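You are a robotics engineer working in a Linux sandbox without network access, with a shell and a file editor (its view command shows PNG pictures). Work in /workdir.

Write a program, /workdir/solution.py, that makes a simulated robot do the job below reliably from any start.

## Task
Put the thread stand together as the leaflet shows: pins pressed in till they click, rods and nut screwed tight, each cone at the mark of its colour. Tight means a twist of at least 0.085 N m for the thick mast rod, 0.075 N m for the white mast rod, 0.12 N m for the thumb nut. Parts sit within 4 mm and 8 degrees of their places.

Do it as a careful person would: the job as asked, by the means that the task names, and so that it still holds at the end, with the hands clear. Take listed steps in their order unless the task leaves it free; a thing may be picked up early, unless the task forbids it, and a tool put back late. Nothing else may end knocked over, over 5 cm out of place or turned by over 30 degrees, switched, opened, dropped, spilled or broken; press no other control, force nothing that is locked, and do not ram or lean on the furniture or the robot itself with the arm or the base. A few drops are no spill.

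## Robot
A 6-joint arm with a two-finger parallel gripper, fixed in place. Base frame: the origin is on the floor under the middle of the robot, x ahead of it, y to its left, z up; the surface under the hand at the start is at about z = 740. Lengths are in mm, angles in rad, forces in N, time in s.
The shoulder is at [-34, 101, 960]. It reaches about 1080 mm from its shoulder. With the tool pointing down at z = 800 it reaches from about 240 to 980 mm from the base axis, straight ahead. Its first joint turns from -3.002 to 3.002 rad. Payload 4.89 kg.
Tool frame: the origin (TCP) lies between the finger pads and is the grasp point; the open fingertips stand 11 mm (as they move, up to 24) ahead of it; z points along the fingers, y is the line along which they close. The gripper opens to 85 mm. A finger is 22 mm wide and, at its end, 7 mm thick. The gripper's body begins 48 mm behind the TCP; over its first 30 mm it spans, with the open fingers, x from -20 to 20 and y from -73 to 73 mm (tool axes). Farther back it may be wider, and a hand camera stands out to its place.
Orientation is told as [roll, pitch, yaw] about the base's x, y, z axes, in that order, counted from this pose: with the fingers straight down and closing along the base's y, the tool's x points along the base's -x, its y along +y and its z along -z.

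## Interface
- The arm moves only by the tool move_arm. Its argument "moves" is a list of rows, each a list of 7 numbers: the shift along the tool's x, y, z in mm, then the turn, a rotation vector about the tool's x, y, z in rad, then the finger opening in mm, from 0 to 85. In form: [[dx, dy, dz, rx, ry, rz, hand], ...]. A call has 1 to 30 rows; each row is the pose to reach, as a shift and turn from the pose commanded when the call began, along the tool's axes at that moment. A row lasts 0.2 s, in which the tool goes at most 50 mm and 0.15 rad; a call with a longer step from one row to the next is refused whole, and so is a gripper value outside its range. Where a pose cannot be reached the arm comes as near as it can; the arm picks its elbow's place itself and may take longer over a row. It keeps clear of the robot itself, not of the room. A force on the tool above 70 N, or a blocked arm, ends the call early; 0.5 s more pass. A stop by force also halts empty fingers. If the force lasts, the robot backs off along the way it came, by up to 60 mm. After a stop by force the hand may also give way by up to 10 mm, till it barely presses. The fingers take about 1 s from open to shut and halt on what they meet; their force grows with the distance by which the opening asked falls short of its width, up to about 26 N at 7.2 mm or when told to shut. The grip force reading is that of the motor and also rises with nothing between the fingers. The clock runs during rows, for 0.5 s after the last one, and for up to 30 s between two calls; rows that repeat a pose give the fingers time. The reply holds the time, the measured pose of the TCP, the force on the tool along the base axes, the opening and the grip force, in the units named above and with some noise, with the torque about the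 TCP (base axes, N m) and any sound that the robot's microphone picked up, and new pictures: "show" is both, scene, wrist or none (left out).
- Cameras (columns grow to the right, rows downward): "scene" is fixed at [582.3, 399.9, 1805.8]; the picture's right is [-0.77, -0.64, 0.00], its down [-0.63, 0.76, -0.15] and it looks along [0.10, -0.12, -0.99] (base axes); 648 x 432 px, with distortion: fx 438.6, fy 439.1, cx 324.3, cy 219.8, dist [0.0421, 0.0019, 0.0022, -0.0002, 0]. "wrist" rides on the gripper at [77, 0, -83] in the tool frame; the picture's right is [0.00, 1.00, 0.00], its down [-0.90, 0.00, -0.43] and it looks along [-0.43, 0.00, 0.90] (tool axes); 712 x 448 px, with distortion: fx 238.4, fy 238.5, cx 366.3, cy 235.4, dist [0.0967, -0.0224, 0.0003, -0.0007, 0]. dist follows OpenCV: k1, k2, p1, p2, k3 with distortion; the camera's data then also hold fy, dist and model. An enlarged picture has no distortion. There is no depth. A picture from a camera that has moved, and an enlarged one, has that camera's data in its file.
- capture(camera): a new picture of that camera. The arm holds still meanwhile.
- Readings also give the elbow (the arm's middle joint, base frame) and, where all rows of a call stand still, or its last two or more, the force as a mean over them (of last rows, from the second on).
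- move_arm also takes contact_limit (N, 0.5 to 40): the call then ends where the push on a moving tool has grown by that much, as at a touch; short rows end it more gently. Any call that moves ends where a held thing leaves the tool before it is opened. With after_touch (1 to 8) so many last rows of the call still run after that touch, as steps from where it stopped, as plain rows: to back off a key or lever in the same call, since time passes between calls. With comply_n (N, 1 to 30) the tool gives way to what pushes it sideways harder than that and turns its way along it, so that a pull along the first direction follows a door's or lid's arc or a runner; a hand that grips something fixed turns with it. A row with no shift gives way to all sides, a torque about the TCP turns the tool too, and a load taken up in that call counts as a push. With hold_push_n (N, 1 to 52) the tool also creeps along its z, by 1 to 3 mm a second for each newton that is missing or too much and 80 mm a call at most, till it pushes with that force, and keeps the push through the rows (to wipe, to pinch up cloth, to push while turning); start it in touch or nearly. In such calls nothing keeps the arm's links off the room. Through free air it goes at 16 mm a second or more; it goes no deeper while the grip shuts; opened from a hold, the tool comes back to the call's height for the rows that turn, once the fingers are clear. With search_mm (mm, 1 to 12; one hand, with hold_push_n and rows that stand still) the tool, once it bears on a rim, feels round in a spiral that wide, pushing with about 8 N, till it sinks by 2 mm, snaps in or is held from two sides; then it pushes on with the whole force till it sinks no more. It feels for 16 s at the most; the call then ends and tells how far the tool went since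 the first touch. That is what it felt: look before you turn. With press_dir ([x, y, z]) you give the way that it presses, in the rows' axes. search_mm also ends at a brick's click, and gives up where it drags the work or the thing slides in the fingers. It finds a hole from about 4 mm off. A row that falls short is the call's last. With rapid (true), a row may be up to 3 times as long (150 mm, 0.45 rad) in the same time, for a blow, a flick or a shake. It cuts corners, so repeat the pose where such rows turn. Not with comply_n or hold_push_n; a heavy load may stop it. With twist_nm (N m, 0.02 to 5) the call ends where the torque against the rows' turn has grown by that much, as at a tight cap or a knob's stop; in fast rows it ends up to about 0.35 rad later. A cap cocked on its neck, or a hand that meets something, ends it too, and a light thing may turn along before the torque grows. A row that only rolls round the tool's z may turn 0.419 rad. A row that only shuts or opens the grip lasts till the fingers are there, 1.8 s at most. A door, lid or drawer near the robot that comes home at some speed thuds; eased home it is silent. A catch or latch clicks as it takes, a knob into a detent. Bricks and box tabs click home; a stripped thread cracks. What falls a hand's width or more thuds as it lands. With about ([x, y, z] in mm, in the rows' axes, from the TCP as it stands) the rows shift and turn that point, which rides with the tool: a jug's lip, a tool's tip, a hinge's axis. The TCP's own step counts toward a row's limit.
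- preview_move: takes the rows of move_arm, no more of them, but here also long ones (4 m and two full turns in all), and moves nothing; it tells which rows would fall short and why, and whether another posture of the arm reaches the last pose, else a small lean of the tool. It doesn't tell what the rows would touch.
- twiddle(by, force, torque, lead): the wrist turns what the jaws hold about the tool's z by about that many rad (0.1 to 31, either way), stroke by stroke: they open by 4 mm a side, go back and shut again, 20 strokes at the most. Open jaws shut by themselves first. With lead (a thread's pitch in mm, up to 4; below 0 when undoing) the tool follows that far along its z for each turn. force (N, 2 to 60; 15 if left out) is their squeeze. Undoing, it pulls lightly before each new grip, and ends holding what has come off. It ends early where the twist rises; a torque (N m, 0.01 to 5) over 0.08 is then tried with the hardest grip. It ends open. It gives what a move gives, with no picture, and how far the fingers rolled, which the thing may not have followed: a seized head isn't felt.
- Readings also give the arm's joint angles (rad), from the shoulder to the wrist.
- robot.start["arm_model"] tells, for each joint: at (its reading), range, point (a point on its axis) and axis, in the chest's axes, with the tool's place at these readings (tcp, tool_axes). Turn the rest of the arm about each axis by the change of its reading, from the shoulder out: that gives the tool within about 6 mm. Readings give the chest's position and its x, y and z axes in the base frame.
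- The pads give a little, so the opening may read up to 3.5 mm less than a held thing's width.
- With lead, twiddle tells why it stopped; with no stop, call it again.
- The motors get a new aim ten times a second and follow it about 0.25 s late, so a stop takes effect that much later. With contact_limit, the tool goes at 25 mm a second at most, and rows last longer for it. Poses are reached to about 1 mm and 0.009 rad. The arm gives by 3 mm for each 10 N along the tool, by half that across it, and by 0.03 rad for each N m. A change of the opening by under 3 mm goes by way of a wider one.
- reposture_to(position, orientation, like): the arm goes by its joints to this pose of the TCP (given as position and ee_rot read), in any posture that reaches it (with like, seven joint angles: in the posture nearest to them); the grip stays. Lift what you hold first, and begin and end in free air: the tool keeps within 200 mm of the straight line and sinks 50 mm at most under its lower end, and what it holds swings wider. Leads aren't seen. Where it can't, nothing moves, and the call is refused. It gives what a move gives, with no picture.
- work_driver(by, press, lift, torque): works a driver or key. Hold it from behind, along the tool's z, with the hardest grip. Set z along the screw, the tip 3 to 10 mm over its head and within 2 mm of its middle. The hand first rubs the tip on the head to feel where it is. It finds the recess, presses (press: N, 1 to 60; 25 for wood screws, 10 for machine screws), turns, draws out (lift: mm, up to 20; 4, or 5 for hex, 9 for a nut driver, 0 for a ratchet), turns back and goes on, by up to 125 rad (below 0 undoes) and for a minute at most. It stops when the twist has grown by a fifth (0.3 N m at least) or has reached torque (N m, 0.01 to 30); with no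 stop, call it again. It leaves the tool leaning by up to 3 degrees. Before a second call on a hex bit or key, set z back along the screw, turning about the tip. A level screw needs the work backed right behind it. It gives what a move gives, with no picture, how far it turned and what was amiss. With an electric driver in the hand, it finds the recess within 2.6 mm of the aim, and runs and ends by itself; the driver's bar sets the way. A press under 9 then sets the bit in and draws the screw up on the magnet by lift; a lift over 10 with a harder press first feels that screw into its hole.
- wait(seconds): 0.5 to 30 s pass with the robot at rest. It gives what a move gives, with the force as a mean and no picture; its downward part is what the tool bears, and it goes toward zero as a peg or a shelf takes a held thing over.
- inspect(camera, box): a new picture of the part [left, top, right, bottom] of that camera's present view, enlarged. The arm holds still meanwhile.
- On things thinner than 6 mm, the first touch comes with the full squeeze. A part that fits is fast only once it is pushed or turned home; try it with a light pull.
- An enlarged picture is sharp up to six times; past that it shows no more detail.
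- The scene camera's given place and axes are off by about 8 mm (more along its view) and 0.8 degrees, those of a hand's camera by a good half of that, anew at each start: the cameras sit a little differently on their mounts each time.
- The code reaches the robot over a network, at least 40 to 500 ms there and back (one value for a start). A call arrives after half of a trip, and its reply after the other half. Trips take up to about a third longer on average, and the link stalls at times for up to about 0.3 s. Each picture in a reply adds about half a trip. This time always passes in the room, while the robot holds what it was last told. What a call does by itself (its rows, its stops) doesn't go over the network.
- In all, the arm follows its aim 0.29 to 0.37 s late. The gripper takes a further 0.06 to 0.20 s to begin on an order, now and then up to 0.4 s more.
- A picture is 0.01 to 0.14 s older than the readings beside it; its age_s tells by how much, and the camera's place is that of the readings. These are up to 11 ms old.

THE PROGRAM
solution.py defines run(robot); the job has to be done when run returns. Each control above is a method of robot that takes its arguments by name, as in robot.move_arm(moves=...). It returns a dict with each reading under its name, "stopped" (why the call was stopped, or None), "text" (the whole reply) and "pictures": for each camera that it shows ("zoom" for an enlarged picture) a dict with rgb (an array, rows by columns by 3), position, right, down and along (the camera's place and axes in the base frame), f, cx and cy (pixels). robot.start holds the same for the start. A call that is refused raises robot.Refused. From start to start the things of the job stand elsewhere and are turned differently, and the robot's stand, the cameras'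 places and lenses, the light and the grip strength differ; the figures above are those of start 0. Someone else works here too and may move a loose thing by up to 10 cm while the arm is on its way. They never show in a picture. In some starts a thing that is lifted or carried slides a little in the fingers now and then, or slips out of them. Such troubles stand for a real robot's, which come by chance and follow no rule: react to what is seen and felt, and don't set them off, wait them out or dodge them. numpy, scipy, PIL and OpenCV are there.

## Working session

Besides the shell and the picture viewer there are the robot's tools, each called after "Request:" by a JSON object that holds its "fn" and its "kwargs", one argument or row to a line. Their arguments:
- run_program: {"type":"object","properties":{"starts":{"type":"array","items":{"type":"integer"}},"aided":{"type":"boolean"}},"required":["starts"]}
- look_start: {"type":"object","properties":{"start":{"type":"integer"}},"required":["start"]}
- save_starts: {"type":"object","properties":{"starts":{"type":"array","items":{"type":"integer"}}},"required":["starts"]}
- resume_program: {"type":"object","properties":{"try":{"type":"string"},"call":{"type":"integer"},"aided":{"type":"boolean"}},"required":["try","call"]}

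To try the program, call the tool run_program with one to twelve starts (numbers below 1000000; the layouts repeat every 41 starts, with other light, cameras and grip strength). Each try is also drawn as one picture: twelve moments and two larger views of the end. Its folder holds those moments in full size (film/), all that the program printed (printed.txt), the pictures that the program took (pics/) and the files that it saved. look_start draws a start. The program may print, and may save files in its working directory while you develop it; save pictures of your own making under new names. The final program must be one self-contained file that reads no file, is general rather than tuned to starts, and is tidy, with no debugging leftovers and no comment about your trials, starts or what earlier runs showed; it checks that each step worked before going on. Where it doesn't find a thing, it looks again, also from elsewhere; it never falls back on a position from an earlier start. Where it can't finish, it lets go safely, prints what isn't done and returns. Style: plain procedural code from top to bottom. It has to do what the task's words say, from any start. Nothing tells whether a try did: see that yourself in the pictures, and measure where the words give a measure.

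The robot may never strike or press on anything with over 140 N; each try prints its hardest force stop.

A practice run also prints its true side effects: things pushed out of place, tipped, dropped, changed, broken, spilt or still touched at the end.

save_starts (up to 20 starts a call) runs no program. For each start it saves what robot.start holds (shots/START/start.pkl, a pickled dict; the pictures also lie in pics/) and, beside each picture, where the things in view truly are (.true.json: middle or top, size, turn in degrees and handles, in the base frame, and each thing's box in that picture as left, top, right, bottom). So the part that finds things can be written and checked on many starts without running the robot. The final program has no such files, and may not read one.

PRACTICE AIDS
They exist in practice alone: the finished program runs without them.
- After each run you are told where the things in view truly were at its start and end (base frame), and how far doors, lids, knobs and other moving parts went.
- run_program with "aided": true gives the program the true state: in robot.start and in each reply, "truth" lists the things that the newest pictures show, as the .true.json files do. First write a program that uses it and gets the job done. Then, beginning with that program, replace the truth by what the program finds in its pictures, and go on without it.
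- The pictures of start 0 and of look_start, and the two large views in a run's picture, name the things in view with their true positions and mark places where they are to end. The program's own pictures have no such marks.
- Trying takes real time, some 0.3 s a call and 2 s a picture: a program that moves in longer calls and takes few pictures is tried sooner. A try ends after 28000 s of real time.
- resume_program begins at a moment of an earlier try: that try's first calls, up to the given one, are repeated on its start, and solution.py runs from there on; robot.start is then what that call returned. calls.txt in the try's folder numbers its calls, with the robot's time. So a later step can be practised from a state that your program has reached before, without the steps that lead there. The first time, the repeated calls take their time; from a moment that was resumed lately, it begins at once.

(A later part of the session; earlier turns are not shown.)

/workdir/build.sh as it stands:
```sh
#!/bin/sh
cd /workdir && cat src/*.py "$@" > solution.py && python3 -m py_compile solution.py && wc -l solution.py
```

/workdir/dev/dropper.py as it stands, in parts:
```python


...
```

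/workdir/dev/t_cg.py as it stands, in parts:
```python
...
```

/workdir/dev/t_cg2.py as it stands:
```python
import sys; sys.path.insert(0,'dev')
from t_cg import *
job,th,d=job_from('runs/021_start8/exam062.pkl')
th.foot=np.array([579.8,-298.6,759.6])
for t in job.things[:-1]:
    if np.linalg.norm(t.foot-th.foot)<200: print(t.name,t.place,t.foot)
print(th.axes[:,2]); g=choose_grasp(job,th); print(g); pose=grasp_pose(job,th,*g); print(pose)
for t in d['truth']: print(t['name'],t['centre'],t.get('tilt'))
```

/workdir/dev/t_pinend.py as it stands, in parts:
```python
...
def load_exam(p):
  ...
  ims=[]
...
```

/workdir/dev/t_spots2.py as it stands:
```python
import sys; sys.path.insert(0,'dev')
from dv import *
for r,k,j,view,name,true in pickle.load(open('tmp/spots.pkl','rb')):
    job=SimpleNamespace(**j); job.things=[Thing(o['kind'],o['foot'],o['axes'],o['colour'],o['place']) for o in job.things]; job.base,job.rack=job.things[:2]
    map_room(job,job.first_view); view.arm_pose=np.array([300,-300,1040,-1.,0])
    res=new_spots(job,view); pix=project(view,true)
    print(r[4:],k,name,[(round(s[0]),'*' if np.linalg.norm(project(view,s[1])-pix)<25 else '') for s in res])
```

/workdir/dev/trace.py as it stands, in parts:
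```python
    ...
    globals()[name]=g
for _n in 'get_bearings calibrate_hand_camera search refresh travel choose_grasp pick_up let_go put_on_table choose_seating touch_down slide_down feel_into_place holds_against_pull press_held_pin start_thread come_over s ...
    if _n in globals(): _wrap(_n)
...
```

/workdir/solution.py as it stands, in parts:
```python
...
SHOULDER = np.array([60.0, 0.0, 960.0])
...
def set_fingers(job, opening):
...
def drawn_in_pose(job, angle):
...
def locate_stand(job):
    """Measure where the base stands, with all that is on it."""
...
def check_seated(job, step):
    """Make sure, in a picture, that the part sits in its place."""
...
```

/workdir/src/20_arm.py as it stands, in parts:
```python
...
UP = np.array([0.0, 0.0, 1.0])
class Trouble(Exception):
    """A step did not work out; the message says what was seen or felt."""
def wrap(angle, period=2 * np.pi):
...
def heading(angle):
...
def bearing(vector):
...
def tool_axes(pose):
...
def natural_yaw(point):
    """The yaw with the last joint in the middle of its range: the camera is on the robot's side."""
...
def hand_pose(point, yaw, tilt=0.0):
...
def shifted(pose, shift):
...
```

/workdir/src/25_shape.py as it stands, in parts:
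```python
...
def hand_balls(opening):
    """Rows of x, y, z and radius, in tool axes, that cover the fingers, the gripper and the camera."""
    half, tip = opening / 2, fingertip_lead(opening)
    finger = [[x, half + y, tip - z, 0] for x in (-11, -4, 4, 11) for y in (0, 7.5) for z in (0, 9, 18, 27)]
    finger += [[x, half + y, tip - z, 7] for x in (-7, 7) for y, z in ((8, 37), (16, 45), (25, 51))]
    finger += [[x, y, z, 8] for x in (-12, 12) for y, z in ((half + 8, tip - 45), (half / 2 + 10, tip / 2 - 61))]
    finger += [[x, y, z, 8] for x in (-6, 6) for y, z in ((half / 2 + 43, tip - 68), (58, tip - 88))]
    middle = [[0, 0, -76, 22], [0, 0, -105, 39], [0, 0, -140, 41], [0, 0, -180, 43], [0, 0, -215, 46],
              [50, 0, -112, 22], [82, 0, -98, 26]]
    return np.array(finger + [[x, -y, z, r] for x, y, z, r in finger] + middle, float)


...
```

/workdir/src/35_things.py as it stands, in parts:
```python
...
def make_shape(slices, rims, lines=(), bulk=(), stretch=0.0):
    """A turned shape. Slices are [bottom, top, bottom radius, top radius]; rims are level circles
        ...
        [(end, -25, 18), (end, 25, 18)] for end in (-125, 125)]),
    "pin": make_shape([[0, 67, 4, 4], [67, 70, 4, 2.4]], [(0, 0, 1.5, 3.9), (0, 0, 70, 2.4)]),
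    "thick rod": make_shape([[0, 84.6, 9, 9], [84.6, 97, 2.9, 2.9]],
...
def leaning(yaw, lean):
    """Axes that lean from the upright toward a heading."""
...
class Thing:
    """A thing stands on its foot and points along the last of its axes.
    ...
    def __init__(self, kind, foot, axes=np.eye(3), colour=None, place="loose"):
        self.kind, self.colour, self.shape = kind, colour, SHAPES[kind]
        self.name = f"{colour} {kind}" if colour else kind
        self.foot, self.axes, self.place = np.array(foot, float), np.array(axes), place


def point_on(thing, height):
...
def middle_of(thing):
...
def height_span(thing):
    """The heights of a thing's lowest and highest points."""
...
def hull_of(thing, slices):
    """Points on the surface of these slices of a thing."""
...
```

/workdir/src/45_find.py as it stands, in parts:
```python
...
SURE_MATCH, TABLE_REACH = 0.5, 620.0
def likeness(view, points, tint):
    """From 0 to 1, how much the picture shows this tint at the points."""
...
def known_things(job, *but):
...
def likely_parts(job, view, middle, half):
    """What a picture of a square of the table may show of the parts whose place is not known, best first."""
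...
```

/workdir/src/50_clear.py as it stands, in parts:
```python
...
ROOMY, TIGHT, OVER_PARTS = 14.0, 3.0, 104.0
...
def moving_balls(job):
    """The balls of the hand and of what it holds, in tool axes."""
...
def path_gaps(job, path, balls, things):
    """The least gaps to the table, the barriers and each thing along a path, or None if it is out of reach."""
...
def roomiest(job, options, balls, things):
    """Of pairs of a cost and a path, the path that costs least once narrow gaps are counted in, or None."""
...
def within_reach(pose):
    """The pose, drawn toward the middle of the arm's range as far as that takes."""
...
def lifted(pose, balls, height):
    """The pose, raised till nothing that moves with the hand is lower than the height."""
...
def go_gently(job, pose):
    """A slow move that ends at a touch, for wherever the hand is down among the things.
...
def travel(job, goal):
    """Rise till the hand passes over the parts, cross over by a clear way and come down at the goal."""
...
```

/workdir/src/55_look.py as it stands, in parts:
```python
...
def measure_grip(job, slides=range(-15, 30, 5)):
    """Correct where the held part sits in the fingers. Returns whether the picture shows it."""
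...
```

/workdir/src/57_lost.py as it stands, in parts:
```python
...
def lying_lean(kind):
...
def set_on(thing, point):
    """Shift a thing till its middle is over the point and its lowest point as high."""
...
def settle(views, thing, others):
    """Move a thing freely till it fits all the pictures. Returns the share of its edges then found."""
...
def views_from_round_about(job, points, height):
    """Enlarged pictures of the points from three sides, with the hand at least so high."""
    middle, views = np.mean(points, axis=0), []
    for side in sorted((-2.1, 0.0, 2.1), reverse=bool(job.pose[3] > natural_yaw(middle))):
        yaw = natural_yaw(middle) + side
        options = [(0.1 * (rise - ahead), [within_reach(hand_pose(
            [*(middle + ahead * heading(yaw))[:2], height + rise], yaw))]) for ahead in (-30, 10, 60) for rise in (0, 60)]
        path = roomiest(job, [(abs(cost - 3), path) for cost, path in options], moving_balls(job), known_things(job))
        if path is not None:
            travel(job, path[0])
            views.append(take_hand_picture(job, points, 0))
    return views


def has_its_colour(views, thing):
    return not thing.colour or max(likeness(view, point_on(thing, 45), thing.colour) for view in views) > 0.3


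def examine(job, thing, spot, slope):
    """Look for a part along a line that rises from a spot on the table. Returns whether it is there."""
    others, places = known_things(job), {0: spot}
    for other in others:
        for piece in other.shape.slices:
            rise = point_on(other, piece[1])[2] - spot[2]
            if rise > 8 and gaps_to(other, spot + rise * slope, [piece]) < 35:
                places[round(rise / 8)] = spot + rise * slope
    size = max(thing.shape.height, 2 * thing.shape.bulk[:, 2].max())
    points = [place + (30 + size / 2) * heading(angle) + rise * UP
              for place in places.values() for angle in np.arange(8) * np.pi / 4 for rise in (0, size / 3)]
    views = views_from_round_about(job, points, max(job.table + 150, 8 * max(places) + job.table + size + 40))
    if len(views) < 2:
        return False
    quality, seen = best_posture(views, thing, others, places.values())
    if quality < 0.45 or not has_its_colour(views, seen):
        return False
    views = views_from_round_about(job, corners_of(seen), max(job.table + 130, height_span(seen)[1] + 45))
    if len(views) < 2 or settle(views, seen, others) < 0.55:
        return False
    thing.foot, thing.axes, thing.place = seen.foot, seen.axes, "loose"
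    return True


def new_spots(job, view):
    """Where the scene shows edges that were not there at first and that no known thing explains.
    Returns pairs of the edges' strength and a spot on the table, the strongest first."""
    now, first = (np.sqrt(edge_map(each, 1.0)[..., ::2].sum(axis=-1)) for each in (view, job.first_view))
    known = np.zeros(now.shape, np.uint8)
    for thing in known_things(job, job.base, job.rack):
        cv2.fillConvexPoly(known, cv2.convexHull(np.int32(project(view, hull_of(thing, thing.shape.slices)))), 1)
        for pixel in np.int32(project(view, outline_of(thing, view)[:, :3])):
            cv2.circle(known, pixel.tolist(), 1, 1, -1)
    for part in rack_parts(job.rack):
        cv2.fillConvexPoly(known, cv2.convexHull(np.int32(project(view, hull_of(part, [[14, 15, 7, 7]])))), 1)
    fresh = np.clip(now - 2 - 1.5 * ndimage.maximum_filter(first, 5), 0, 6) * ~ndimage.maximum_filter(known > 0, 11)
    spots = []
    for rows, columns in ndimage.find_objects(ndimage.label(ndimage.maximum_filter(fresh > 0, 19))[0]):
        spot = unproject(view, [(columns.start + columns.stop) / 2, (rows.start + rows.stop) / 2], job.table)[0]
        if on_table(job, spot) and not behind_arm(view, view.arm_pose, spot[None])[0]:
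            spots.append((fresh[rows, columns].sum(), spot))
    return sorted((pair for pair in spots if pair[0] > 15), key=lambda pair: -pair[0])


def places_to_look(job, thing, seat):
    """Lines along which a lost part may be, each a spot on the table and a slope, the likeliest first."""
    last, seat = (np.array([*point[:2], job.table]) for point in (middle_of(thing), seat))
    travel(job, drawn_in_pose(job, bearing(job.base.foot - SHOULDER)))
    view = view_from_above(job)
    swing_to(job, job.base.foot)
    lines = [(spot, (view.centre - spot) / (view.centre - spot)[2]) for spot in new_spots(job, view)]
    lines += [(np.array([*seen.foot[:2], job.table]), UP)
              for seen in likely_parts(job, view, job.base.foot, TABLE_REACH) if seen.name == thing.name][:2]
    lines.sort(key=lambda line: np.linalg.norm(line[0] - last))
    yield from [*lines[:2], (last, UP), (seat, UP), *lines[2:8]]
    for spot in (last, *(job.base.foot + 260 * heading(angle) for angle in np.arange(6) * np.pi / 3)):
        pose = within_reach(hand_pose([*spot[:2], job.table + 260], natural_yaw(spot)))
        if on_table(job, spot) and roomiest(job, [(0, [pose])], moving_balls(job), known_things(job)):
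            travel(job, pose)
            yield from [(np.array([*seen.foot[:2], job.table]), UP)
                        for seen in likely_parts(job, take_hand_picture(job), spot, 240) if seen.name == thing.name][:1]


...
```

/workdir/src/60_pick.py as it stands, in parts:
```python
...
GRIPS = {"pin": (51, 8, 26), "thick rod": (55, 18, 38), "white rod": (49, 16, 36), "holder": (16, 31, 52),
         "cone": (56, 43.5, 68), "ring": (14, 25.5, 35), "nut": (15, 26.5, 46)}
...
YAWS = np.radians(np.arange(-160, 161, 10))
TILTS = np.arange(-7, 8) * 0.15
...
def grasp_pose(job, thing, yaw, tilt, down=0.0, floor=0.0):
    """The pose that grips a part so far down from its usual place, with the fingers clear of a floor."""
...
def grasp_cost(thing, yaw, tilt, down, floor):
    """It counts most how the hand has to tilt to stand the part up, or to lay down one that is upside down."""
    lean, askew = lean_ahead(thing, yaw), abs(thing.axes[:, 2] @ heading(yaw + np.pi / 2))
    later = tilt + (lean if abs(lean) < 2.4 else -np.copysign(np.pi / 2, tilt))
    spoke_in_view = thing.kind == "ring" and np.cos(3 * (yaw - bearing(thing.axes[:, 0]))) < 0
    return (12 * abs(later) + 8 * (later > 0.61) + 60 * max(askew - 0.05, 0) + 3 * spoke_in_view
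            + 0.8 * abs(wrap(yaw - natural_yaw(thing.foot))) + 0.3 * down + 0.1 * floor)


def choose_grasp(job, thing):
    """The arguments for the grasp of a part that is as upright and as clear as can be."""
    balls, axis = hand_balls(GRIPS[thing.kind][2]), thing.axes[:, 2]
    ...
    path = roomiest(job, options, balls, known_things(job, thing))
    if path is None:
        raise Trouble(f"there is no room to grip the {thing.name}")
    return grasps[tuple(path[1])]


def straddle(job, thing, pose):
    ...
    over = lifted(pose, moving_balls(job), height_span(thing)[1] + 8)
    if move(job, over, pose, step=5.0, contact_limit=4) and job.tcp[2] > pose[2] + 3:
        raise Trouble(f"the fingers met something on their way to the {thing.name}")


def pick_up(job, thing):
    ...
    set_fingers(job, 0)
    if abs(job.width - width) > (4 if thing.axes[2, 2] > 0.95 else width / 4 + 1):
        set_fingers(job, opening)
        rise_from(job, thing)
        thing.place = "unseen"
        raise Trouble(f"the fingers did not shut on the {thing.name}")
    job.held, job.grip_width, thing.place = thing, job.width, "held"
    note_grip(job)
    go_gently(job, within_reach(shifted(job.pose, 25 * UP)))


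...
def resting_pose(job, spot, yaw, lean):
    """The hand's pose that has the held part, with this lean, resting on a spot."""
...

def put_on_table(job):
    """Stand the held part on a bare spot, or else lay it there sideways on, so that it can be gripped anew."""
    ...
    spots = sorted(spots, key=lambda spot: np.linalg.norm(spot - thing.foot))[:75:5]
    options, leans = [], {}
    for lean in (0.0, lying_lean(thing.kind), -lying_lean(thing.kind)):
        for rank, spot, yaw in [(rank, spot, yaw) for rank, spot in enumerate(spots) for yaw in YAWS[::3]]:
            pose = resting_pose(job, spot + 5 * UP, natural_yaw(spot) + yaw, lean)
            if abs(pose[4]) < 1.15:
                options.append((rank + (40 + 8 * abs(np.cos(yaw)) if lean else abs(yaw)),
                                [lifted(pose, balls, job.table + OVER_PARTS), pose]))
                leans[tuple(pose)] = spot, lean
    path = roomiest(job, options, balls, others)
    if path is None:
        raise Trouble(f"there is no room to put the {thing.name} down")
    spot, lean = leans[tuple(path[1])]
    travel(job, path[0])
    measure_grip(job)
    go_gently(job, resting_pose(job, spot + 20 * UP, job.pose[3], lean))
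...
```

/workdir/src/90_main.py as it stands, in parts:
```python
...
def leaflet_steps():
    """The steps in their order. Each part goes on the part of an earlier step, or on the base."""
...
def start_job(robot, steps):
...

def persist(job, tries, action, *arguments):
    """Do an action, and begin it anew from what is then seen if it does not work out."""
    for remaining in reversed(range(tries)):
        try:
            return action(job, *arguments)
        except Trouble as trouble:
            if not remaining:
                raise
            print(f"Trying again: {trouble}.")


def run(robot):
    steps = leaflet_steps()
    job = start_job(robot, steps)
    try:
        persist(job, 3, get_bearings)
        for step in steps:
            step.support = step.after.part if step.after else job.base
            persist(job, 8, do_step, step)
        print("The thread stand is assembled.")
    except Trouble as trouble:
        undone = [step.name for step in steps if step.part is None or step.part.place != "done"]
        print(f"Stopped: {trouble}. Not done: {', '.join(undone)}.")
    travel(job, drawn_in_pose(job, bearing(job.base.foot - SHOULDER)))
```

```bash
cd /workdir && python3 - <<'E'
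def sub(p,a,b):
    s=open(p).read(); assert s.count(a)==1,(p,a,s.count(a)); open(p,'w').write(s.replace(a,b))
sub('src/25_shape.py','''    finger += [[x, half + y, tip - z, 7]''','''    finger += [[x, half + 13.5, tip - z, 0] for x in (-7, 0, 7) for z in (5, 14, 23)]
    finger += [[x, half + y, tip - z, 7]''')
sub('src/35_things.py','''make_shape([[0, 67, 4, 4], [67, 70, 4, 2.4]], [(0, 0, 1.5, 3.9), (0, 0, 70, 2.4)]),''',
 '''make_shape([[2, 68, 4, 4], [0, 2, 2.4, 4], [68, 70, 4, 2.4]],
                      [(0, 0, 0, 2.4), (0, 0, 1.8, 3.9), (0, 0, 70, 2.4)]),''')
sub('src/35_things.py','''        self.foot, self.axes, self.place = np.array(foot, float), np.array(axes), place
''','''        self.foot, self.axes, self.place = np.array(foot, float), np.array(axes), place
        self.failed_grasps = []
''')
sub('src/57_lost.py','''        options = [(0.1 * (rise - ahead), [within_reach(hand_pose(
            [*(middle + ahead * heading(yaw))[:2], height + rise], yaw))]) for ahead in (-30, 10, 60) for rise in (0, 60)]
        path = roomiest(job, [(abs(cost - 3), path) for cost, path in options], moving_balls(job), known_things(job))
''','''        options = [(0.1 * (ahead + rise), [within_reach(hand_pose(point + ahead * heading(yaw) + rise * UP, yaw))])
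                   for ahead in (-30, 10, 60) for rise in (0, 60)]
        path = roomiest(job, options, moving_balls(job), known_things(job))
''')
sub('src/57_lost.py','''    middle, views = np.mean(points, axis=0), []
    for side in sorted((-2.1, 0.0, 2.1), reverse=bool(job.pose[3] > natural_yaw(middle))):
        yaw = natural_yaw(middle) + side
''','''    point, views = np.array([*np.mean(points, axis=0)[:2], height]), []
    for side in sorted((-2.1, 0.0, 2.1), reverse=bool(job.pose[3] > natural_yaw(point))):
        yaw = natural_yaw(point) + side
''')
sub('src/57_lost.py','''def has_its_colour(views, thing):
    return not thing.colour or max(likeness(view, point_on(thing, 45), thing.colour) for view in views) > 0.3
''','''def is_credible(job, views, thing):
    """Whether a part that fits the pictures' edges is also above the table and shows its colour."""
    tint = thing.colour or {"holder": "black", "nut": "black"}.get(thing.kind)
    surface = hull_of(thing, thing.shape.slices)
    return height_span(thing)[0] > job.table - 5 and (
        tint is None or max(likeness(view, (surface + middle_of(thing)) / 2, tint).mean() for view in views) > 0.3)
''')
sub('src/57_lost.py','if quality < 0.45 or not has_its_colour(views, seen):','if quality < 0.5 or not is_credible(job, views, seen):')
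sub('src/57_lost.py','settle(views, seen, others) < 0.55','settle(views, seen, others) < 0.58')
sub('src/57_lost.py','''    Returns pairs of the edges' strength and a spot on the table, the strongest first."""''','''    The spots are on the table, those with the strongest edges first."""''')
sub('src/57_lost.py','''    return sorted((pair for pair in spots if pair[0] > 15), key=lambda pair: -pair[0])''','''    return [spot for strength, spot in sorted(spots, key=lambda pair: -pair[0]) if strength > 60]''')
sub('src/57_lost.py','''    lines += [(np.array([*seen.foot[:2], job.table]), UP)
              for seen in likely_parts(job, view, job.base.foot, TABLE_REACH) if seen.name == thing.name][:2]
    lines.sort(key=lambda line: np.linalg.norm(line[0] - last))
    yield from [*lines[:2], (last, UP), (seat, UP), *lines[2:8]]
''','''    yield from [*lines[:2], (last, UP), (seat, UP), *lines[2:6]]
    yield from [(np.array([*seen.foot[:2], job.table]), UP)
                for seen in likely_parts(job, view, job.base.foot, TABLE_REACH) if seen.name == thing.name][:2]
''')
sub('src/60_pick.py','''    return (12 * abs(later) + 8 * (later > 0.61) + 60 * max(askew - 0.05, 0) + 3 * spoke_in_view
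            + 0.8 * abs(wrap(yaw - natural_yaw(thing.foot))) + 0.3 * down + 0.1 * floor)''',
'''    failures = sum(np.hypot(wrap(yaw - failed[0]), tilt - failed[1]) < 0.35 for failed in thing.failed_grasps)
    return (12 * abs(later) + 8 * (later > 0.61) + 20 * (not -1.13 < later < 0.83) + 60 * max(askew - 0.05, 0)
            + 3 * spoke_in_view + 15 * failures + 0.8 * abs(wrap(yaw - natural_yaw(thing.foot))) + 0.3 * down
            + 0.1 * floor)''')
sub('src/60_pick.py','''    if path is None:
        raise Trouble(f"there is no room to grip''','''    if path is None:
        thing.place = "unseen"
        raise Trouble(f"there is no room to grip''')
sub('src/60_pick.py','''job.tcp[2] > pose[2] + 3:
''','''job.tcp[2] > pose[2] + 3:
        thing.failed_grasps.append(pose[3:])
''')
sub('src/60_pick.py','''    if abs(job.width - width) > (4 if thing.axes[2, 2] > 0.95 else width / 4 + 1):
''','''    if abs(job.width - width) > (4 if thing.axes[2, 2] > 0.95 else width / 4 + 1):
        thing.failed_grasps.append(job.pose[3:])
''')
sub('src/60_pick.py','''    job.held, job.grip_width, thing.place = thing, job.width, "held"
''','''    job.held, job.grip_width, thing.place, thing.failed_grasps = thing, job.width, "held", []
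''')
sub('src/60_pick.py','''def put_on_table(job):''','''def can_be_stood_up(job, thing, others):
    """Whether there is room for the slanting grip by which a lying part is stood up."""
    pose = grasp_pose(job, thing, bearing(thing.axes[:, 2]), TILTS[0])
    gaps = path_gaps(job, [shifted(pose, 100 * UP), pose], hand_balls(GRIPS[thing.kind][2]), others)
    return gaps is not None and gaps[1:].min() > ROOMY


def put_on_table(job):''')
sub('src/60_pick.py','''[:75:5]
    options, leans = [], {}
    for lean in (0.0, lying_lean(thing.kind), -lying_lean(thing.kind)):
        for rank, spot, yaw in [(rank, spot, yaw) for rank, spot in enumerate(spots) for yaw in YAWS[::3]]:
            pose = resting_pose(job, spot + 5 * UP, natural_yaw(spot) + yaw, lean)
            if abs(pose[4]) < 1.15:
                options.append((rank + (40 + 8 * abs(np.cos(yaw)) if lean else abs(yaw)),
                                [lifted(pose, balls, job.table + OVER_PARTS), pose]))
                leans[tuple(pose)] = spot, lean
    path = roomiest(job, options, balls, others)
    if path is None:
        raise Trouble(f"there is no room to put the {thing.name} down")
    spot, lean = leans[tuple(path[1])]
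''','''[:200:8]
    for lean in (0.0, lying_lean(thing.kind), -lying_lean(thing.kind)):
        options = []
        for rank, spot, turn in [(rank, spot, turn) for rank, spot in enumerate(spots) for turn in YAWS[::3]]:
            pose = resting_pose(job, spot + 5 * UP, natural_yaw(spot) + turn, lean)
            laid = set_on(Thing(thing.kind, spot, leaning(pose[3], lean)), spot)
            if abs(pose[4]) < 1.15 and (not lean or can_be_stood_up(job, laid, others)):
                options.append((rank + abs(turn), [lifted(pose, balls, job.table + OVER_PARTS), pose]))
        path = roomiest(job, options, balls, others)
        if path is not None:
            break
    else:
        raise Trouble(f"there is no room to put the {thing.name} down")
''')
sub('src/60_pick.py','''    travel(job, path[0])
    measure_grip(job)
    go_gently(job, resting_pose(job, spot + 20 * UP, job.pose[3], lean))
''','''    spot = path[1][:3] + tool_axes(path[1]) @ (job.grip_foot + job.grip_axes[:, 2] * thing.shape.height / 2)
    travel(job, path[0])
    measure_grip(job)
    go_gently(job, resting_pose(job, np.array([*spot[:2], job.table + 20]), job.pose[3], lean))
''')
E
sed -i 's/for s in res\]/for s in [(0,x) for x in res]]/' dev/t_spots2.py; python3 dev/t_spots2.py | tail -3; python3 dev/t_cg.py runs/021_start7/exam223.pkl | head -2; python3 dev/t_cg2.py | sed -n 4,7p
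```

```text
start9 30 pin [(0, '*'), (0, '')]
start9 51 pin [(0, '*')]
start9 89 holder [(0, '*'), (0, ''), (0, ''), (0, ''), (0, '')]
holder [751.68 439.15 755.5 ] [-0.99  0.06 -0.15] 0.4014036262128634
chosen [6.42 0.75 0.   0.  ] 20.66942824937429
[-0.69  0.72  0.02]
(np.float64(5.476322725947993), np.float64(0.0), 30, 0)
[ 565.28 -283.44  781.12   -0.81    0.  ]
thread stand base [565.0, -235.0, 754.0] 0
```

```bash
cd /workdir && cat > dev/t_cred.py <<'E'
import sys; sys.path.insert(0,'dev')
from t_pinend import *
for f in sorted(glob.glob(sys.argv[1])):
    d,views,th,oth=load_exam(f)
    tint=th.colour or {"holder":"black","nut":"black"}.get(th.kind)
    if not tint: continue
    s=hull_of(th,th.shape.slices); ok=min([np.linalg.norm(np.array(t['centre'])-middle_of(th)) for t in d['truth'] if th.kind in t['name'].split()[-1]] or [99])<4
    print(f[5:],th.name,ok,[round(float(likeness(v,(s+middle_of(th))/2,tint).mean()),2) for v in views],round(height_span(th)[0]))
E
python3 dev/t_cred.py 'runs/021_*/exam*.pkl'
```

```text
021_start10/exam111.pkl holder True [0.81, 0.78, 0.79] 740
021_start10/exam131.pkl holder True [0.97, 0.98, 0.96] 740
021_start10/exam162.pkl holder True [0.76, 0.86, 0.85] 740
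021_start10/exam205.pkl green cone False [0.0, 0.0, 0.0] 732
021_start10/exam208.pkl green cone False [0.0, 0.0, 0.0] 755
021_start10/exam211.pkl green cone False [0.0, 0.0, 0.0] 750
021_start10/exam214.pkl green cone False [0.0, 0.0, 0.0] 758
021_start10/exam217.pkl green cone True [0.98, 1.0, 1.0] 740
021_start10/exam246.pkl blue cone False [0.02, 0.0, 0.0] 836
021_start10/exam249.pkl blue cone False [0.0, 0.0, 0.0] 758
021_start10/exam252.pkl blue cone False [0.0, 0.01, 0.0] 765
021_start10/exam255.pkl blue cone False [0.0, 0.0, 0.0] 755
021_start10/exam258.pkl blue cone True [0.96, 0.97, 0.82] 739
021_start10/exam345.pkl nut False [0.0, 0.0, 0.0] 739
021_start10/exam351.pkl nut False [0.0, 0.0, 0.0] 761
021_start10/exam357.pkl nut False [0.0, 0.0, 0.0] 732
021_start10/exam360.pkl nut False [0.0, 0.0, 0.0] 854
021_start10/exam363.pkl nut True [0.92, 0.94, 0.92] 741
021_start7/exam151.pkl holder True [0.93, 0.99, 1.0] 739
021_start7/exam184.pkl holder False [0.3, 0.34, 0.25] 734
021_start7/exam190.pkl holder True [0.79, 0.78, 0.81] 739
021_start7/exam217.pkl holder False [0.35, 0.21, 0.43] 735
021_start7/exam223.pkl holder True [0.93, 0.96, 0.94] 739
021_start9/exam092.pkl holder False [0.04, 0.06, 0.06] 735
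021_start9/exam095.pkl holder False [0.13, 0.05, 0.16] 720
```

```bash
cd /workdir && python3 - <<'E'
def sub(p,a,b):
    s=open(p).read(); assert s.count(a)==1,(p,a,s.count(a)); open(p,'w').write(s.replace(a,b))
sub('src/57_lost.py','for view in views) > 0.3)','for view in views) > 0.45)')
s=open('src/90_main.py').read()
s=s[:s.index('def persist')]+'''def persist(job, tries, action, *arguments):
    """Do an action, and begin it anew from what is then seen if it does not work out."""
    for remaining in reversed(range(tries)):
        try:
            return action(job, *arguments)
        except (Trouble, job.robot.Refused) as trouble:
            if not remaining:
                raise Trouble(trouble) from None
            print(f"Trying again: {trouble}.")


def check_stand(job, steps):
    """Make sure that the cones, the ring and the nut still sit in their places."""
    set_fingers(job, 85)
    travel(job, hand_pose(job.base.foot + 270 * UP, natural_yaw(job.base.foot)))
    locate_stand(job)
    for step in steps:
        if step.kind in ("cone", "ring", "nut"):
            check_seated(job, step)
            step.part.place = "done"


def withdraw(job):
    """Put down what the hand holds and take the hand clear of the work."""
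    if job.held:
        put_on_table(job)
    travel(job, drawn_in_pose(job, bearing(job.base.foot - SHOULDER)))


def run(robot):
    steps = leaflet_steps()
    job = start_job(robot, steps)
    try:
        persist(job, 3, get_bearings)
        for step in steps:
            step.support = step.after.part if step.after else job.base
            persist(job, 10, do_step, step)
        persist(job, 2, check_stand, steps)
        print("The thread stand is assembled.")
    except Trouble as trouble:
        undone = [step.name for step in steps if step.part is None or step.part.place != "done"]
        print(f"Stopped: {trouble}. Not done: {', '.join(undone) or 'the last check'}.")
    try:
        persist(job, 3, withdraw)
    except Trouble as trouble:
        print(f"The hand could not be taken clear: {trouble}.")
'''
open('src/90_main.py','w').write(s)
sub('dev/trace.py','examine new_spots','examine new_spots check_stand')
E
./build.sh dev/trace.py && cat dev/dropper.py >> solution.py && echo "SEED=1; CHANCE=0.6; TILTED=0.6; KINDS=list(SHAPES)" >> solution.py && python3 -c "import ast;ast.parse(open('solution.py').read())"
```

```text
1949 solution.py
```

Request:
{"fn": "run_program", "kwargs": {
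  "starts": [7,8,9,11,12,13],
  "aided": true
}}

```text
start 7: the program ran to its end; ended at 616 s after 265 calls; force stops 0; side effects: none; picture: runs/022_start7/film.png
truly, at the start (base frame, mm): thread stand base middle [642.0, 263.0, 754.0], turned -99.0 degrees; cone holder middle [481.0, 355.0, 758.0], turned 147.0 degrees; red thread cone middle [902.0, 495.0, 782.0], turned 162.0 degrees; cone holder middle [692.0, 506.0, 758.0], turned -115.0 degrees; green thread cone middle [827.0, 387.0, 782.0], turned -122.0 degrees; cone holder middle [556.0, 605.0, 758.0], turned 8.0 degrees; blue thread cone middle [605.0, 476.0, 782.0], turned 120.0 degrees; thread guide ring middle [371.0, 14.0, 746.0], turned -52.0 degrees; spool pin middle [550.0, 121.0, 780.0], turned -106.0 degrees; spool pin middle [593.0, 109.0, 780.0], turned -106.0 degrees; thick mast rod middle [646.0, 94.0, 793.0], turned -106.0 degrees; white mast rod middle [699.0, 79.0, 793.0], turned -106.0 degrees; thumb nut middle [837.0, -22.0, 748.0], turned -155.0 degrees
truly, at the end (base frame, mm): thread stand base middle [642.0, 263.0, 754.0], turned -99.0 degrees; cone holder middle [481.0, 355.0, 758.0], turned 147.0 degrees; red thread cone middle [902.0, 495.0, 782.0], turned 162.0 degrees; cone holder middle [692.0, 506.0, 758.0], turned -115.0 degrees; green thread cone middle [827.0, 387.0, 782.0], turned -122.0 degrees; cone holder middle [556.0, 605.0, 758.0], turned 8.0 degrees; blue thread cone middle [605.0, 476.0, 782.0], turned 120.0 degrees; thread guide ring middle [371.0, 14.0, 746.0], turned -52.0 degrees; spool pin middle [623.0, 312.0, 780.0], turned -133.0 degrees; spool pin middle [442.0, 254.0, 744.0], turned 140.0 degrees; spool pin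 middle [593.0, 110.0, 780.0], turned -106.0 degrees; thick mast rod middle [642.0, 263.0, 805.0], turned -21.0 degrees; white mast rod middle [699.0, 80.0, 793.0], turned -106.0 degrees; thumb nut middle [837.0, -22.0, 748.0], turned -155.0 degrees; pin block middle [602.0, 107.0, 750.0], turned -106.0 degrees; pink kit box inner wall middle [591.0, -124.0, 741.0], turned to 0.0 degrees (shut 90.0, open 0.0)
truly, parts that move: pink kit box inner wall turns from 90 (shut) to 0 (open) degrees: 0 at the start, 0 to 0 on the way, 0 at the end
Trying again: the pin slipped out of the fingers.
Trying again: the hand met something on its way.
Trying again: the hand met something on its way.
Trying again: the hand met something on its way.
Trying again: the hand met something on its way.
Trying again: the hand met something on its way.
Trying again: the hand met something on its way.
Trying again: the hand met something on its way.
Trying again: there is no clear way for the arm.
Stopped: there is no clear way for the arm. Not done: pin, pin, holder, holder, holder, red cone, green cone, blue cone, white rod, ring, nut.
Trying again: there is no clear way for the arm.
Trying again: there is no clear way for the arm.
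The hand could not be taken clear: there is no clear way for the arm.

start 8: the program ran to its end; ended at 2763 s after 969 calls; force stops 0; side effects: none; picture: runs/022_start8/film.png
truly, at the start (base frame, mm): thread stand base middle [565.0, -235.0, 754.0], turned 72.0 degrees; cone holder middle [916.0, -320.0, 758.0], turned 47.0 degrees; red thread cone middle [798.0, -297.0, 782.0], turned -105.0 degrees; cone holder middle [866.0, -227.0, 758.0], turned 108.0 degrees; green thread cone middle [777.0, -438.0, 782.0], turned -23.0 degrees; cone holder middle [773.0, -82.0, 758.0], turned -156.0 degrees; blue thread cone middle [753.0, -165.0, 782.0], turned 122.0 degrees; thread guide ring middle [354.0, -360.0, 746.0], turned -165.0 degrees; spool pin middle [517.0, -427.0, 780.0], turned -158.0 degrees; spool pin middle [534.0, -468.0, 780.0], turned -158.0 degrees; spool pin middle [550.0, -510.0, 780.0], turned -158.0 degrees; thick mast rod middle [571.0, -561.0, 793.0], turned -158.0 degrees; white mast rod middle [591.0, -612.0, 793.0], turned -158.0 degrees; thumb nut middle [554.0, -693.0, 748.0], turned -171.0 degrees
truly, at the end (base frame, mm): thread stand base middle [565.0, -235.0, 754.0], turned 72.0 degrees; cone holder middle [916.0, -320.0, 758.0], turned 47.0 degrees; red thread cone middle [798.0, -297.0, 782.0], turned -105.0 degrees; cone holder middle [827.0, -111.0, 754.0], turned -151.0 degrees; green thread cone middle [777.0, -438.0, 782.0], turned -23.0 degrees; cone holder middle [576.0, -287.0, 774.0], turned -121.0 degrees; blue thread cone middle [753.0, -165.0, 782.0], turned 122.0 degrees; thread guide ring middle [354.0, -360.0, 746.0], turned -165.0 degrees; spool pin middle [576.0, -286.0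, 780.0], turned -142.0 degrees; spool pin middle [604.0, -200.0, 780.0], turned 133.0 degrees; spool pin middle [517.0, -220.0, 780.0], turned -53.0 degrees; thick mast rod middle [565.0, -235.0, 805.0], turned -80.0 degrees; white mast rod middle [591.0, -612.0, 793.0], turned -158.0 degrees; thumb nut middle [554.0, -693.0, 748.0], turned -171.0 degrees
truly, parts that move: pink kit box inner wall turns from 90 (shut) to 0 (open) degrees: 0 at the start, 0 to 0 on the way, 0 at the end; pink kit box wall top turns from 90 (shut) to 0 (open) degrees: -0 at the start, -0 to -0 on the way, -0 at the end; pink kit box front wall turns from 90 (shut) to 0 (open) degrees: -0 at the start, -0 to -0 on the way, -0 at the end; pink kit box left front ear turns from 90 (shut) to 0 (open) degrees: -0 at the start, -0 to -0 on the way, -0 at the end; pink kit box right front ear turns from 90 (shut) to 0 (open) degrees: -0 at the start, -0 to -0 on the way, -0 at the end
Trying again: the pin slipped out of the fingers.
Trying again: the pin has to be gripped anew.
Trying again: the pin slipped out of the fingers.
Trying again: the holder slipped out of the fingers.
Trying again: the holder is nowhere to be seen.
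Trying again: the holder is nowhere to be seen.
Trying again: the holder is nowhere to be seen.
Trying again: the holder is nowhere to be seen.
Trying again: the holder is nowhere to be seen.
Trying again: the holder is nowhere to be seen.
Trying again: the holder is nowhere to be seen.
Trying again: the holder is nowhere to be seen.
Stopped: the holder is nowhere to be seen. Not done: holder, holder, red cone, green cone, blue cone, white rod, ring, nut.

start 9: the program ran to its end; ended at 790 s after 360 calls; force stops 0; side effects: ts pin1 is still touched; picture: runs/022_start9/film.png
truly, at the start (base frame, mm): thread stand base middle [725.0, 363.0, 754.0], turned -97.0 degrees; cone holder middle [755.0, 594.0, 758.0], turned -18.0 degrees; red thread cone middle [676.0, 622.0, 782.0], turned 145.0 degrees; cone holder middle [886.0, 538.0, 758.0], turned -4.0 degrees; green thread cone middle [939.0, 486.0, 782.0], turned -119.0 degrees; cone holder middle [641.0, 524.0, 758.0], turned -77.0 degrees; blue thread cone middle [500.0, 564.0, 782.0], turned -77.0 degrees; thread guide ring middle [541.0, 132.0, 746.0], turned 146.0 degrees; spool pin middle [608.0, 230.0, 780.0], turned -125.0 degrees; spool pin middle [645.0, 204.0, 780.0], turned -125.0 degrees; spool pin middle [682.0, 178.0, 780.0], turned -125.0 degrees; thick mast rod middle [727.0, 147.0, 793.0], turned -125.0 degrees; white mast rod middle [772.0, 115.0, 793.0], turned -125.0 degrees; thumb nut middle [894.0, 54.0, 748.0], turned -108.0 degrees; pink kit box inner wall middle [662.0, -53.0, 741.0], turned to 0.0 degrees (shut 90.0, open 0.0); pink kit box right front ear middle [555.0, -88.0, 741.0], turned to -0.0 degrees (shut 90.0, open 0.0)
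truly, at the end (base frame, mm): thread stand base middle [718.0, 359.0, 754.0], turned -99.0 degrees; cone holder middle [755.0, 594.0, 758.0], turned -18.0 degrees; red thread cone middle [676.0, 622.0, 782.0], turned 145.0 degrees; cone holder middle [886.0, 538.0, 758.0], turned -4.0 degrees; green thread cone middle [939.0, 486.0, 782.0], turned -119.0 degrees; cone holder middle [641.0, 524.0, 758.0], turned -77.0 degrees; blue thread cone middle [500.0, 564.0, 782.0], turned -77.0 degrees; thread guide ring middle [541.0, 132.0, 746.0], turned 146.0 degrees; spool pin middle [699.0, 407.0, 780.0], turned -158.0 degrees; spool pin middle [688.0, 320.0, 780.0], turned -151.0 degrees; spool pin middle [682.0, 178.0, 780.0], turned -125.0 degrees; thick mast rod middle [718.0, 359.0, 805.0], turned 35.0 degrees; white mast rod middle [772.0, 115.0, 793.0], turned -125.0 degrees; thumb nut middle [894.0, 54.0, 748.0], turned -108.0 degrees; pin block middle [690.0, 173.0, 750.0], turned -125.0 degrees; thread stand leaflet middle [1071.0, 260.0, 873.0], turned -98.0 degrees
truly, parts that move: pink kit box inner wall turns from 90 (shut) to 0 (open) degrees: 0 at the start, 0 to 0 on the way, 0 at the end; pink kit box right front ear turns from 90 (shut) to 0 (open) degrees: -0 at the start, -0 to -0 on the way, -0 at the end; pink kit box wall top turns from 90 (shut) to 0 (open) degrees: -0 at the start, -0 to -0 on the way, -0 at the end
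Trying again: the thick rod slipped out of the fingers.
Trying again: the thick rod has to be gripped anew.
Trying again: the pin slipped out of the fingers.
Trying again: the pin has to be gripped anew.
Trying again: the hand met something on its way.
Trying again: the hand met something on its way.
Trying again: the hand met something on its way.
Trying again: the hand met something on its way.
Trying again: the hand met something on its way.
Trying again: the hand met something on its way.
Trying again: the hand met something on its way.
Stopped: the hand met something on its way. Not done: pin, pin, holder, holder, holder, red cone, green cone, blue cone, white rod, ring, nut.
Trying again: the hand met something on its way.
Trying again: the hand met something on its way.
The hand could not be taken clear: the hand met something on its way.

start 11: the program ran to its end; ended at 2163 s after 969 calls; force stops 0; side effects: none; picture: runs/022_start11/film.png
truly, at the start (base frame, mm): thread stand base middle [368.0, 590.0, 754.0], turned -54.0 degrees; cone holder middle [157.0, 633.0, 758.0], turned -121.0 degrees; red thread cone middle [160.0, 766.0, 782.0], turned 71.0 degrees; cone holder middle [327.0, 774.0, 758.0], turned -97.0 degrees; green thread cone middle [416.0, 857.0, 782.0], turned 83.0 degrees; cone holder middle [401.0, 760.0, 758.0], turned -73.0 degrees; blue thread cone middle [10.0, 629.0, 782.0], turned -75.0 degrees; thread guide ring middle [364.0, 221.0, 746.0], turned 73.0 degrees; spool pin middle [459.0, 457.0, 780.0], turned -68.0 degrees; spool pin middle [500.0, 474.0, 780.0], turned -68.0 degrees; spool pin middle [542.0, 491.0, 780.0], turned -68.0 degrees; thick mast rod middle [593.0, 512.0, 793.0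], turned -68.0 degrees; white mast rod middle [644.0, 533.0, 793.0], turned -68.0 degrees; thumb nut middle [507.0, 420.0, 748.0], turned -61.0 degrees; pink kit box right front ear middle [555.0, 180.0, 741.0], turned to -0.0 degrees (shut 90.0, open 0.0); pink kit box inner wall middle [605.0, 281.0, 741.0], turned to 0.0 degrees (shut 90.0, open 0.0)
truly, at the end (base frame, mm): thread stand base middle [368.0, 590.0, 754.0], turned -54.0 degrees; cone holder middle [321.0, 612.0, 774.0], turned 174.0 degrees; red thread cone middle [321.0, 611.0, 798.0], turned 3.0 degrees; green thread cone middle [373.0, 538.0, 798.0], turned 81.0 degrees; blue thread cone middle [411.0, 621.0, 798.0], turned 20.0 degrees; thread guide ring middle [368.0, 590.0, 923.0], turned 95.0 degrees; spool pin middle [321.0, 611.0, 780.0], turned -92.0 degrees; thick mast rod middle [368.0, 590.0, 805.0], turned -66.0 degrees; white mast rod middle [368.0, 590.0, 890.0], turned -52.0 degrees; thumb nut middle [368.0, 590.0, 937.0], turned -109.0 degrees; pin block middle [551.0, 496.0, 750.0], turned -67.0 degrees
truly, parts that move: pink kit box right front ear turns from 90 (shut) to 0 (open) degrees: -0 at the start, -0 to -0 on the way, -0 at the end; pink kit box inner wall turns from 90 (shut) to 0 (open) degrees: 0 at the start, 0 to 0 on the way, 0 at the end; pink kit box right side turns from 90 (shut) to 0 (open) degrees: -0 at the start, -0 to -0 on the way, -0 at the end; pink kit box left front ear turns from 90 (shut) to 0 (open) degrees: -0 at the start, -0 to -0 on the way, -0 at the end; pink kit box wall top turns from 90 (shut) to 0 (open) degrees: -0 at the start, -0 to -0 on the way, -0 at the end; pink kit box front wall turns from 90 (shut) to 0 (open) degrees: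 -0 at the start, -0 to -0 on the way, -0 at the end; pink kit box right back ear turns from 90 (shut) to 0 (open) degrees: 0 at the start, 0 to 0 on the way, 0 at the end; pink kit box left side turns from 90 (shut) to 0 (open) degrees: -0 at the start, -0 to -0 on the way, -0 at the end
Trying again: the blue cone slipped out of the fingers.
Trying again: the blue cone has to be gripped anew.
Trying again: the fingers met something on their way to the blue cone.
Trying again: the white rod slipped out of the fingers.
Trying again: the white rod has to be gripped anew.
The thread stand is assembled.

start 12: the program ran to its end; ended at 2262 s after 989 calls; force stops 0; side effects: none; picture: runs/022_start12/film.png
truly, at the start (base frame, mm): thread stand base middle [312.0, 650.0, 754.0], turned -60.0 degrees; cone holder middle [123.0, 620.0, 758.0], turned 12.0 degrees; red thread cone middle [250.0, 837.0, 782.0], turned -84.0 degrees; cone holder middle [119.0, 706.0, 758.0], turned -112.0 degrees; green thread cone middle [337.0, 958.0, 782.0], turned -128.0 degrees; cone holder middle [120.0, 551.0, 758.0], turned -50.0 degrees; blue thread cone middle [135.0, 839.0, 782.0], turned -97.0 degrees; thread guide ring middle [378.0, 298.0, 746.0], turned -150.0 degrees; spool pin middle [318.0, 469.0, 780.0], turned -62.0 degrees; spool pin middle [357.0, 490.0, 780.0], turned -62.0 degrees; spool pin middle [397.0, 511.0, 780.0], turned -62.0 degrees; thick mast rod middle [446.0, 537.0, 793.0], turned -62.0 degrees; white mast rod middle [494.0, 563.0, 793.0], turned -62.0 degrees; thumb nut middle [561.0, 456.0, 748.0], turned -21.0 degrees; pin block middle [406.0, 516.0, 750.0], turned -62.0 degrees; pink kit box inner wall middle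 [555.0, 331.0, 741.0], turned to 0.0 degrees (shut 90.0, open 0.0)
truly, at the end (base frame, mm): thread stand base middle [312.0, 650.0, 754.0], turned -61.0 degrees; red thread cone middle [266.0, 676.0, 798.0], turned -29.0 degrees; green thread cone middle [310.0, 599.0, 798.0], turned 56.0 degrees; blue thread cone middle [356.0, 676.0, 798.0], turned -106.0 degrees; thread guide ring middle [378.0, 298.0, 746.0], turned -150.0 degrees; thick mast rod middle [312.0, 650.0, 805.0], turned 22.0 degrees; white mast rod middle [298.0, 663.0, 764.0], turned -24.0 degrees; thumb nut middle [561.0, 456.0, 748.0], turned -21.0 degrees; pin block middle [405.0, 517.0, 750.0], turned -62.0 degrees; pink kit box right front ear middle [505.0, 230.0, 741.0], turned to -0.0 degrees (shut 90.0, open 0.0)
truly, parts that move: pink kit box inner wall turns from 90 (shut) to 0 (open) degrees: 0 at the start, 0 to 0 on the way, 0 at the end; pink kit box right front ear turns from 90 (shut) to 0 (open) degrees: -0 at the start, -0 to -0 on the way, -0 at the end; pink kit box right side turns from 90 (shut) to 0 (open) degrees: -0 at the start, -0 to -0 on the way, -0 at the end; pink kit box front wall turns from 90 (shut) to 0 (open) degrees: -0 at the start, -0 to -0 on the way, -0 at the end; pink kit box wall top turns from 90 (shut) to 0 (open) degrees: -0 at the start, -0 to -0 on the way, -0 at the end; pink kit box right back ear turns from 90 (shut) to 0 (open) degrees: 0 at the start, 0 to 0 on the way, 0 at the end; pink kit box back wall turns from 90 (shut) to 0 (open) degrees: -0 at the start, -0 to -0 on the way, -0 at the end; pink kit box left front ear turns from 90 (shut) to 0 (open) degrees: -0 at the start, -0 to -0 on the way, -0 at the end
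Trying again: the pin slipped out of the fingers.
Trying again: the pin slipped out of the fingers.
Trying again: the pin has to be gripped anew.
Trying again: the pin has to be gripped anew.
Trying again: the holder slipped out of the fingers.
Trying again: the holder has to be gripped anew.
Trying again: the holder has to be gripped anew.
Trying again: the red cone slipped out of the fingers.
Trying again: the green cone slipped out of the fingers.
Trying again: the blue cone slipped out of the fingers.
Trying again: the blue cone has to be gripped anew.
Trying again: the white rod slipped out of the fingers.
Trying again: there is no room to grip the white rod.
Trying again: there is no room to grip the white rod.
Trying again: there is no room to grip the white rod.
Trying again: there is no room to grip the white rod.
Trying again: there is no room to grip the white rod.
Trying again: there is no room to grip the white rod.
Trying again: there is no room to grip the white rod.
Trying again: there is no room to grip the white rod.
Stopped: there is no room to grip the white rod. Not done: white rod, ring, nut.

start 13: the program ran to its end; ended at 1260 s after 815 calls; force stops 0; side effects: none; picture: runs/022_start13/film.png
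truly, at the start (base frame, mm): thread stand base middle [754.0, 379.0, 754.0], turned -103.0 degrees; cone holder middle [566.0, 493.0, 758.0], turned 75.0 degrees; red thread cone middle [924.0, 645.0, 782.0], turned -33.0 degrees; cone holder middle [593.0, 567.0, 758.0], turned -104.0 degrees; green thread cone middle [826.0, 628.0, 782.0], turned 19.0 degrees; cone holder middle [729.0, 664.0, 758.0], turned 142.0 degrees; blue thread cone middle [639.0, 657.0, 782.0], turned 159.0 degrees; thread guide ring middle [565.0, 113.0, 746.0], turned 81.0 degrees; spool pin middle [642.0, 238.0, 780.0], turned -112.0 degrees; spool pin middle [684.0, 221.0, 780.0], turned -112.0 degrees; spool pin middle [726.0, 204.0, 780.0], turned -112.0 degrees; thick mast rod middle [777.0, 184.0, 793.0], turned -112.0 degrees; white mast rod middle [828.0, 164.0, 793.0], turned -112.0 degrees; thumb nut middle [691.0, 166.0, 748.0], turned -111.0 degrees
truly, at the end (base frame, mm): thread stand base middle [640.0, 394.0, 754.0], turned -135.0 degrees; cone holder middle [566.0, 493.0, 758.0], turned 75.0 degrees; red thread cone middle [924.0, 645.0, 782.0], turned -33.0 degrees; cone holder middle [593.0, 567.0, 758.0], turned -104.0 degrees; green thread cone middle [826.0, 628.0, 782.0], turned 19.0 degrees; cone holder middle [729.0, 664.0, 758.0], turned 142.0 degrees; blue thread cone middle [639.0, 657.0, 782.0], turned 159.0 degrees; thread guide ring middle [565.0, 113.0, 746.0], turned 81.0 degrees; spool pin middle [568.0, 391.0, 760.0], turned 105.0 degrees; spool pin middle [684.0, 221.0, 780.0], turned -112.0 degrees; spool pin middle [725.0, 204.0, 780.0], turned -112.0 degrees; thick mast rod middle [640.0, 394.0, 805.0], turned -89.0 degrees; white mast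 rod middle [828.0, 164.0, 793.0], turned -112.0 degrees; thumb nut middle [691.0, 166.0, 748.0], turned -111.0 degrees; pin block middle [735.0, 201.0, 750.0], turned -112.0 degrees; pink kit box right front ear middle [590.0, -53.0, 741.0], turned to -0.0 degrees (shut 90.0, open 0.0)
truly, parts that move: pink kit box right front ear turns from 90 (shut) to 0 (open) degrees: -0 at the start, -0 to -0 on the way, -0 at the end; pink kit box right side turns from 90 (shut) to 0 (open) degrees: -0 at the start, -0 to -0 on the way, -0 at the end; pink kit box inner wall turns from 90 (shut) to 0 (open) degrees: 0 at the start, 0 to 0 on the way, 0 at the end
Trying again: the thick rod slipped out of the fingers.
Trying again: the thick rod has to be gripped anew.
Trying again: the thick rod does not get tight.
Trying again: the thick rod does not get tight.
Trying again: the pin slipped out of the fingers.
Trying again: the hand met something on its way.
Trying again: the hand met something on its way.
Trying again: the hand met something on its way.
Trying again: the hand met something on its way.
Trying again: the hand met something on its way.
Trying again: the hand met something on its way.
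Trying again: the hand met something on its way.
Trying again: the hand met something on its way.
Stopped: the hand met something on its way. Not done: pin, pin, pin, holder, holder, holder, red cone, green cone, blue cone, white rod, ring, nut.
Trying again: the hand met something on its way.
```

```bash
cd /workdir; python3 summ.py 022 start7 | sed 's/the //g; s/NOTE //g; s/DROP.*{/{/' | cut -c1-230; python3 summ.py 022 start9 | sed 's/the //g; s/NOTE //g; s/DROP.*{/{/' | cut -c1-230;  python3 summ.py 022 start13 -t | sed 's/the //g; s/NOTE //g; s/DROP.*{/{/' | cut -c1-230
```

```text
== 022_start7
   145 pin: {('spool pin', 593.0, 110.0, 780.0, 0), ('spool pin', 623.0, 312.0, 780.0, 0), (' !163 pin slipped out of fingers
   163 pin: search 1 spots found(lean90 true-est=[ 0.2 -1.   1. ] ttilt=90 ) !198 hand met something on its way
   198 pin: !209 hand met something on its way
   209 pin: !220 hand met something on its way
   220 pin: !231 hand met something on its way
   231 pin: !241 hand met something on its way
   241 pin: !252 hand met something on its way
   252 pin: !263 hand met something on its way
   263 pin: !264 there is no clear way for arm
   264 pin: !265 there is no clear way for arm
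== 022_start9
   26 thick rod: {('thick mast rod', 761.0, 227.0, 749.0, 90)} !43 thick rod slipped out of fingers
   43 thick rod: search 1 spots found(lean90 true-est=[ 0.1 -0.6  0.3] ttilt=90 ) putdown@75 !84 thick rod has to be gripped anew
   232 pin: {('spool pin', 682.0, 178.0, 780.0, 0), ('spool pin', 709.0, 296.0, 760.0, 90), ( !249 pin slipped out of fingers
   249 pin: search 1 spots found(lean90 true-est=[ 0.  -0.3  0.2] ttilt=90 ) putdown@282 !292 pin has to be gripped anew
   292 pin: -0.4 1.4cF !330 hand met something on its way
   330 pin: !333 hand met something on its way
   333 pin: !336 hand met something on its way
   336 pin: !339 hand met something on its way
   339 pin: !342 hand met something on its way
   342 pin: !345 hand met something on its way
   345 pin: !348 hand met something on its way
   348 pin: !351 hand met something on its way putdown@351 putdown@354 putdown@357
== 022_start13
   29 thick rod: {('thick mast rod', 770.0, 306.0, 765.0, 91)} !50 thick rod slipped out of fingers
   50 thick rod: search 1 spots found(lean91 true-est=[-0.9  0.1  0.5] ttilt=91 ) putdown@85 !94 thick rod has to be gripped anew
   94 thick rod: -0.0 2.2c T0.00 T0.11 T0.06 T0.10 T0.13 T0.12 T0.11 T0.16 T0.18 T0.17 T0.17 T0.14 T0.12 T0.15 T0.16 T0.17 T0.09 T0.14 T0.14 T0.12 T0.15 T0.15 T0.15 T0.14 T0.14 T0.11 T0.09 T0.10 T0.11 !371 thick rod does not get t
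   371 thick rod: T0.01 T0.10 T0.10 T0.10 T0.16 T0.14 T0.17 T0.13 T0.14 T0.14 T0.10 T0.08 T0.17 T0.17 T0.16 T0.15 T0.16 T0.14 T0.13 T0.08 T0.07 T0.09 T0.11 T0.16 T0.17 T0.14 T0.12 T0.12 !594 thick rod does not get tight
   594 thick rod: T0.01 T0.10 T0.09 T0.10 T0.10 T0.12 T0.15 T0.14 T0.13 T0.10 T0.13 T0.20
   699 pin: {('spool pin', 709.0, 378.0, 791.0, 0), ('spool pin', 725.0, 204.0, 780.0, 0), (' !715 pin slipped out of fingers
   715 pin: search 2 spots found(lean0 true-est=[-0.8  0.5  0.1] ttilt=0 ) 0.0 2.5cF !773 hand met something on its way
   773 pin: !776 hand met something on its way
   776 pin: !779 hand met something on its way
   779 pin: !782 hand met something on its way
   782 pin: !785 hand met something on its way
   785 pin: !788 hand met something on its way
   788 pin: !791 hand met something on its way
   791 pin: !794 hand met something on its way
   794 pin: !797 hand met something on its way putdown@797 putdown@800 [UNSEEN p73 mv0.0,0.0 lean0.4 err-2.9,2.0 tilt33]
```

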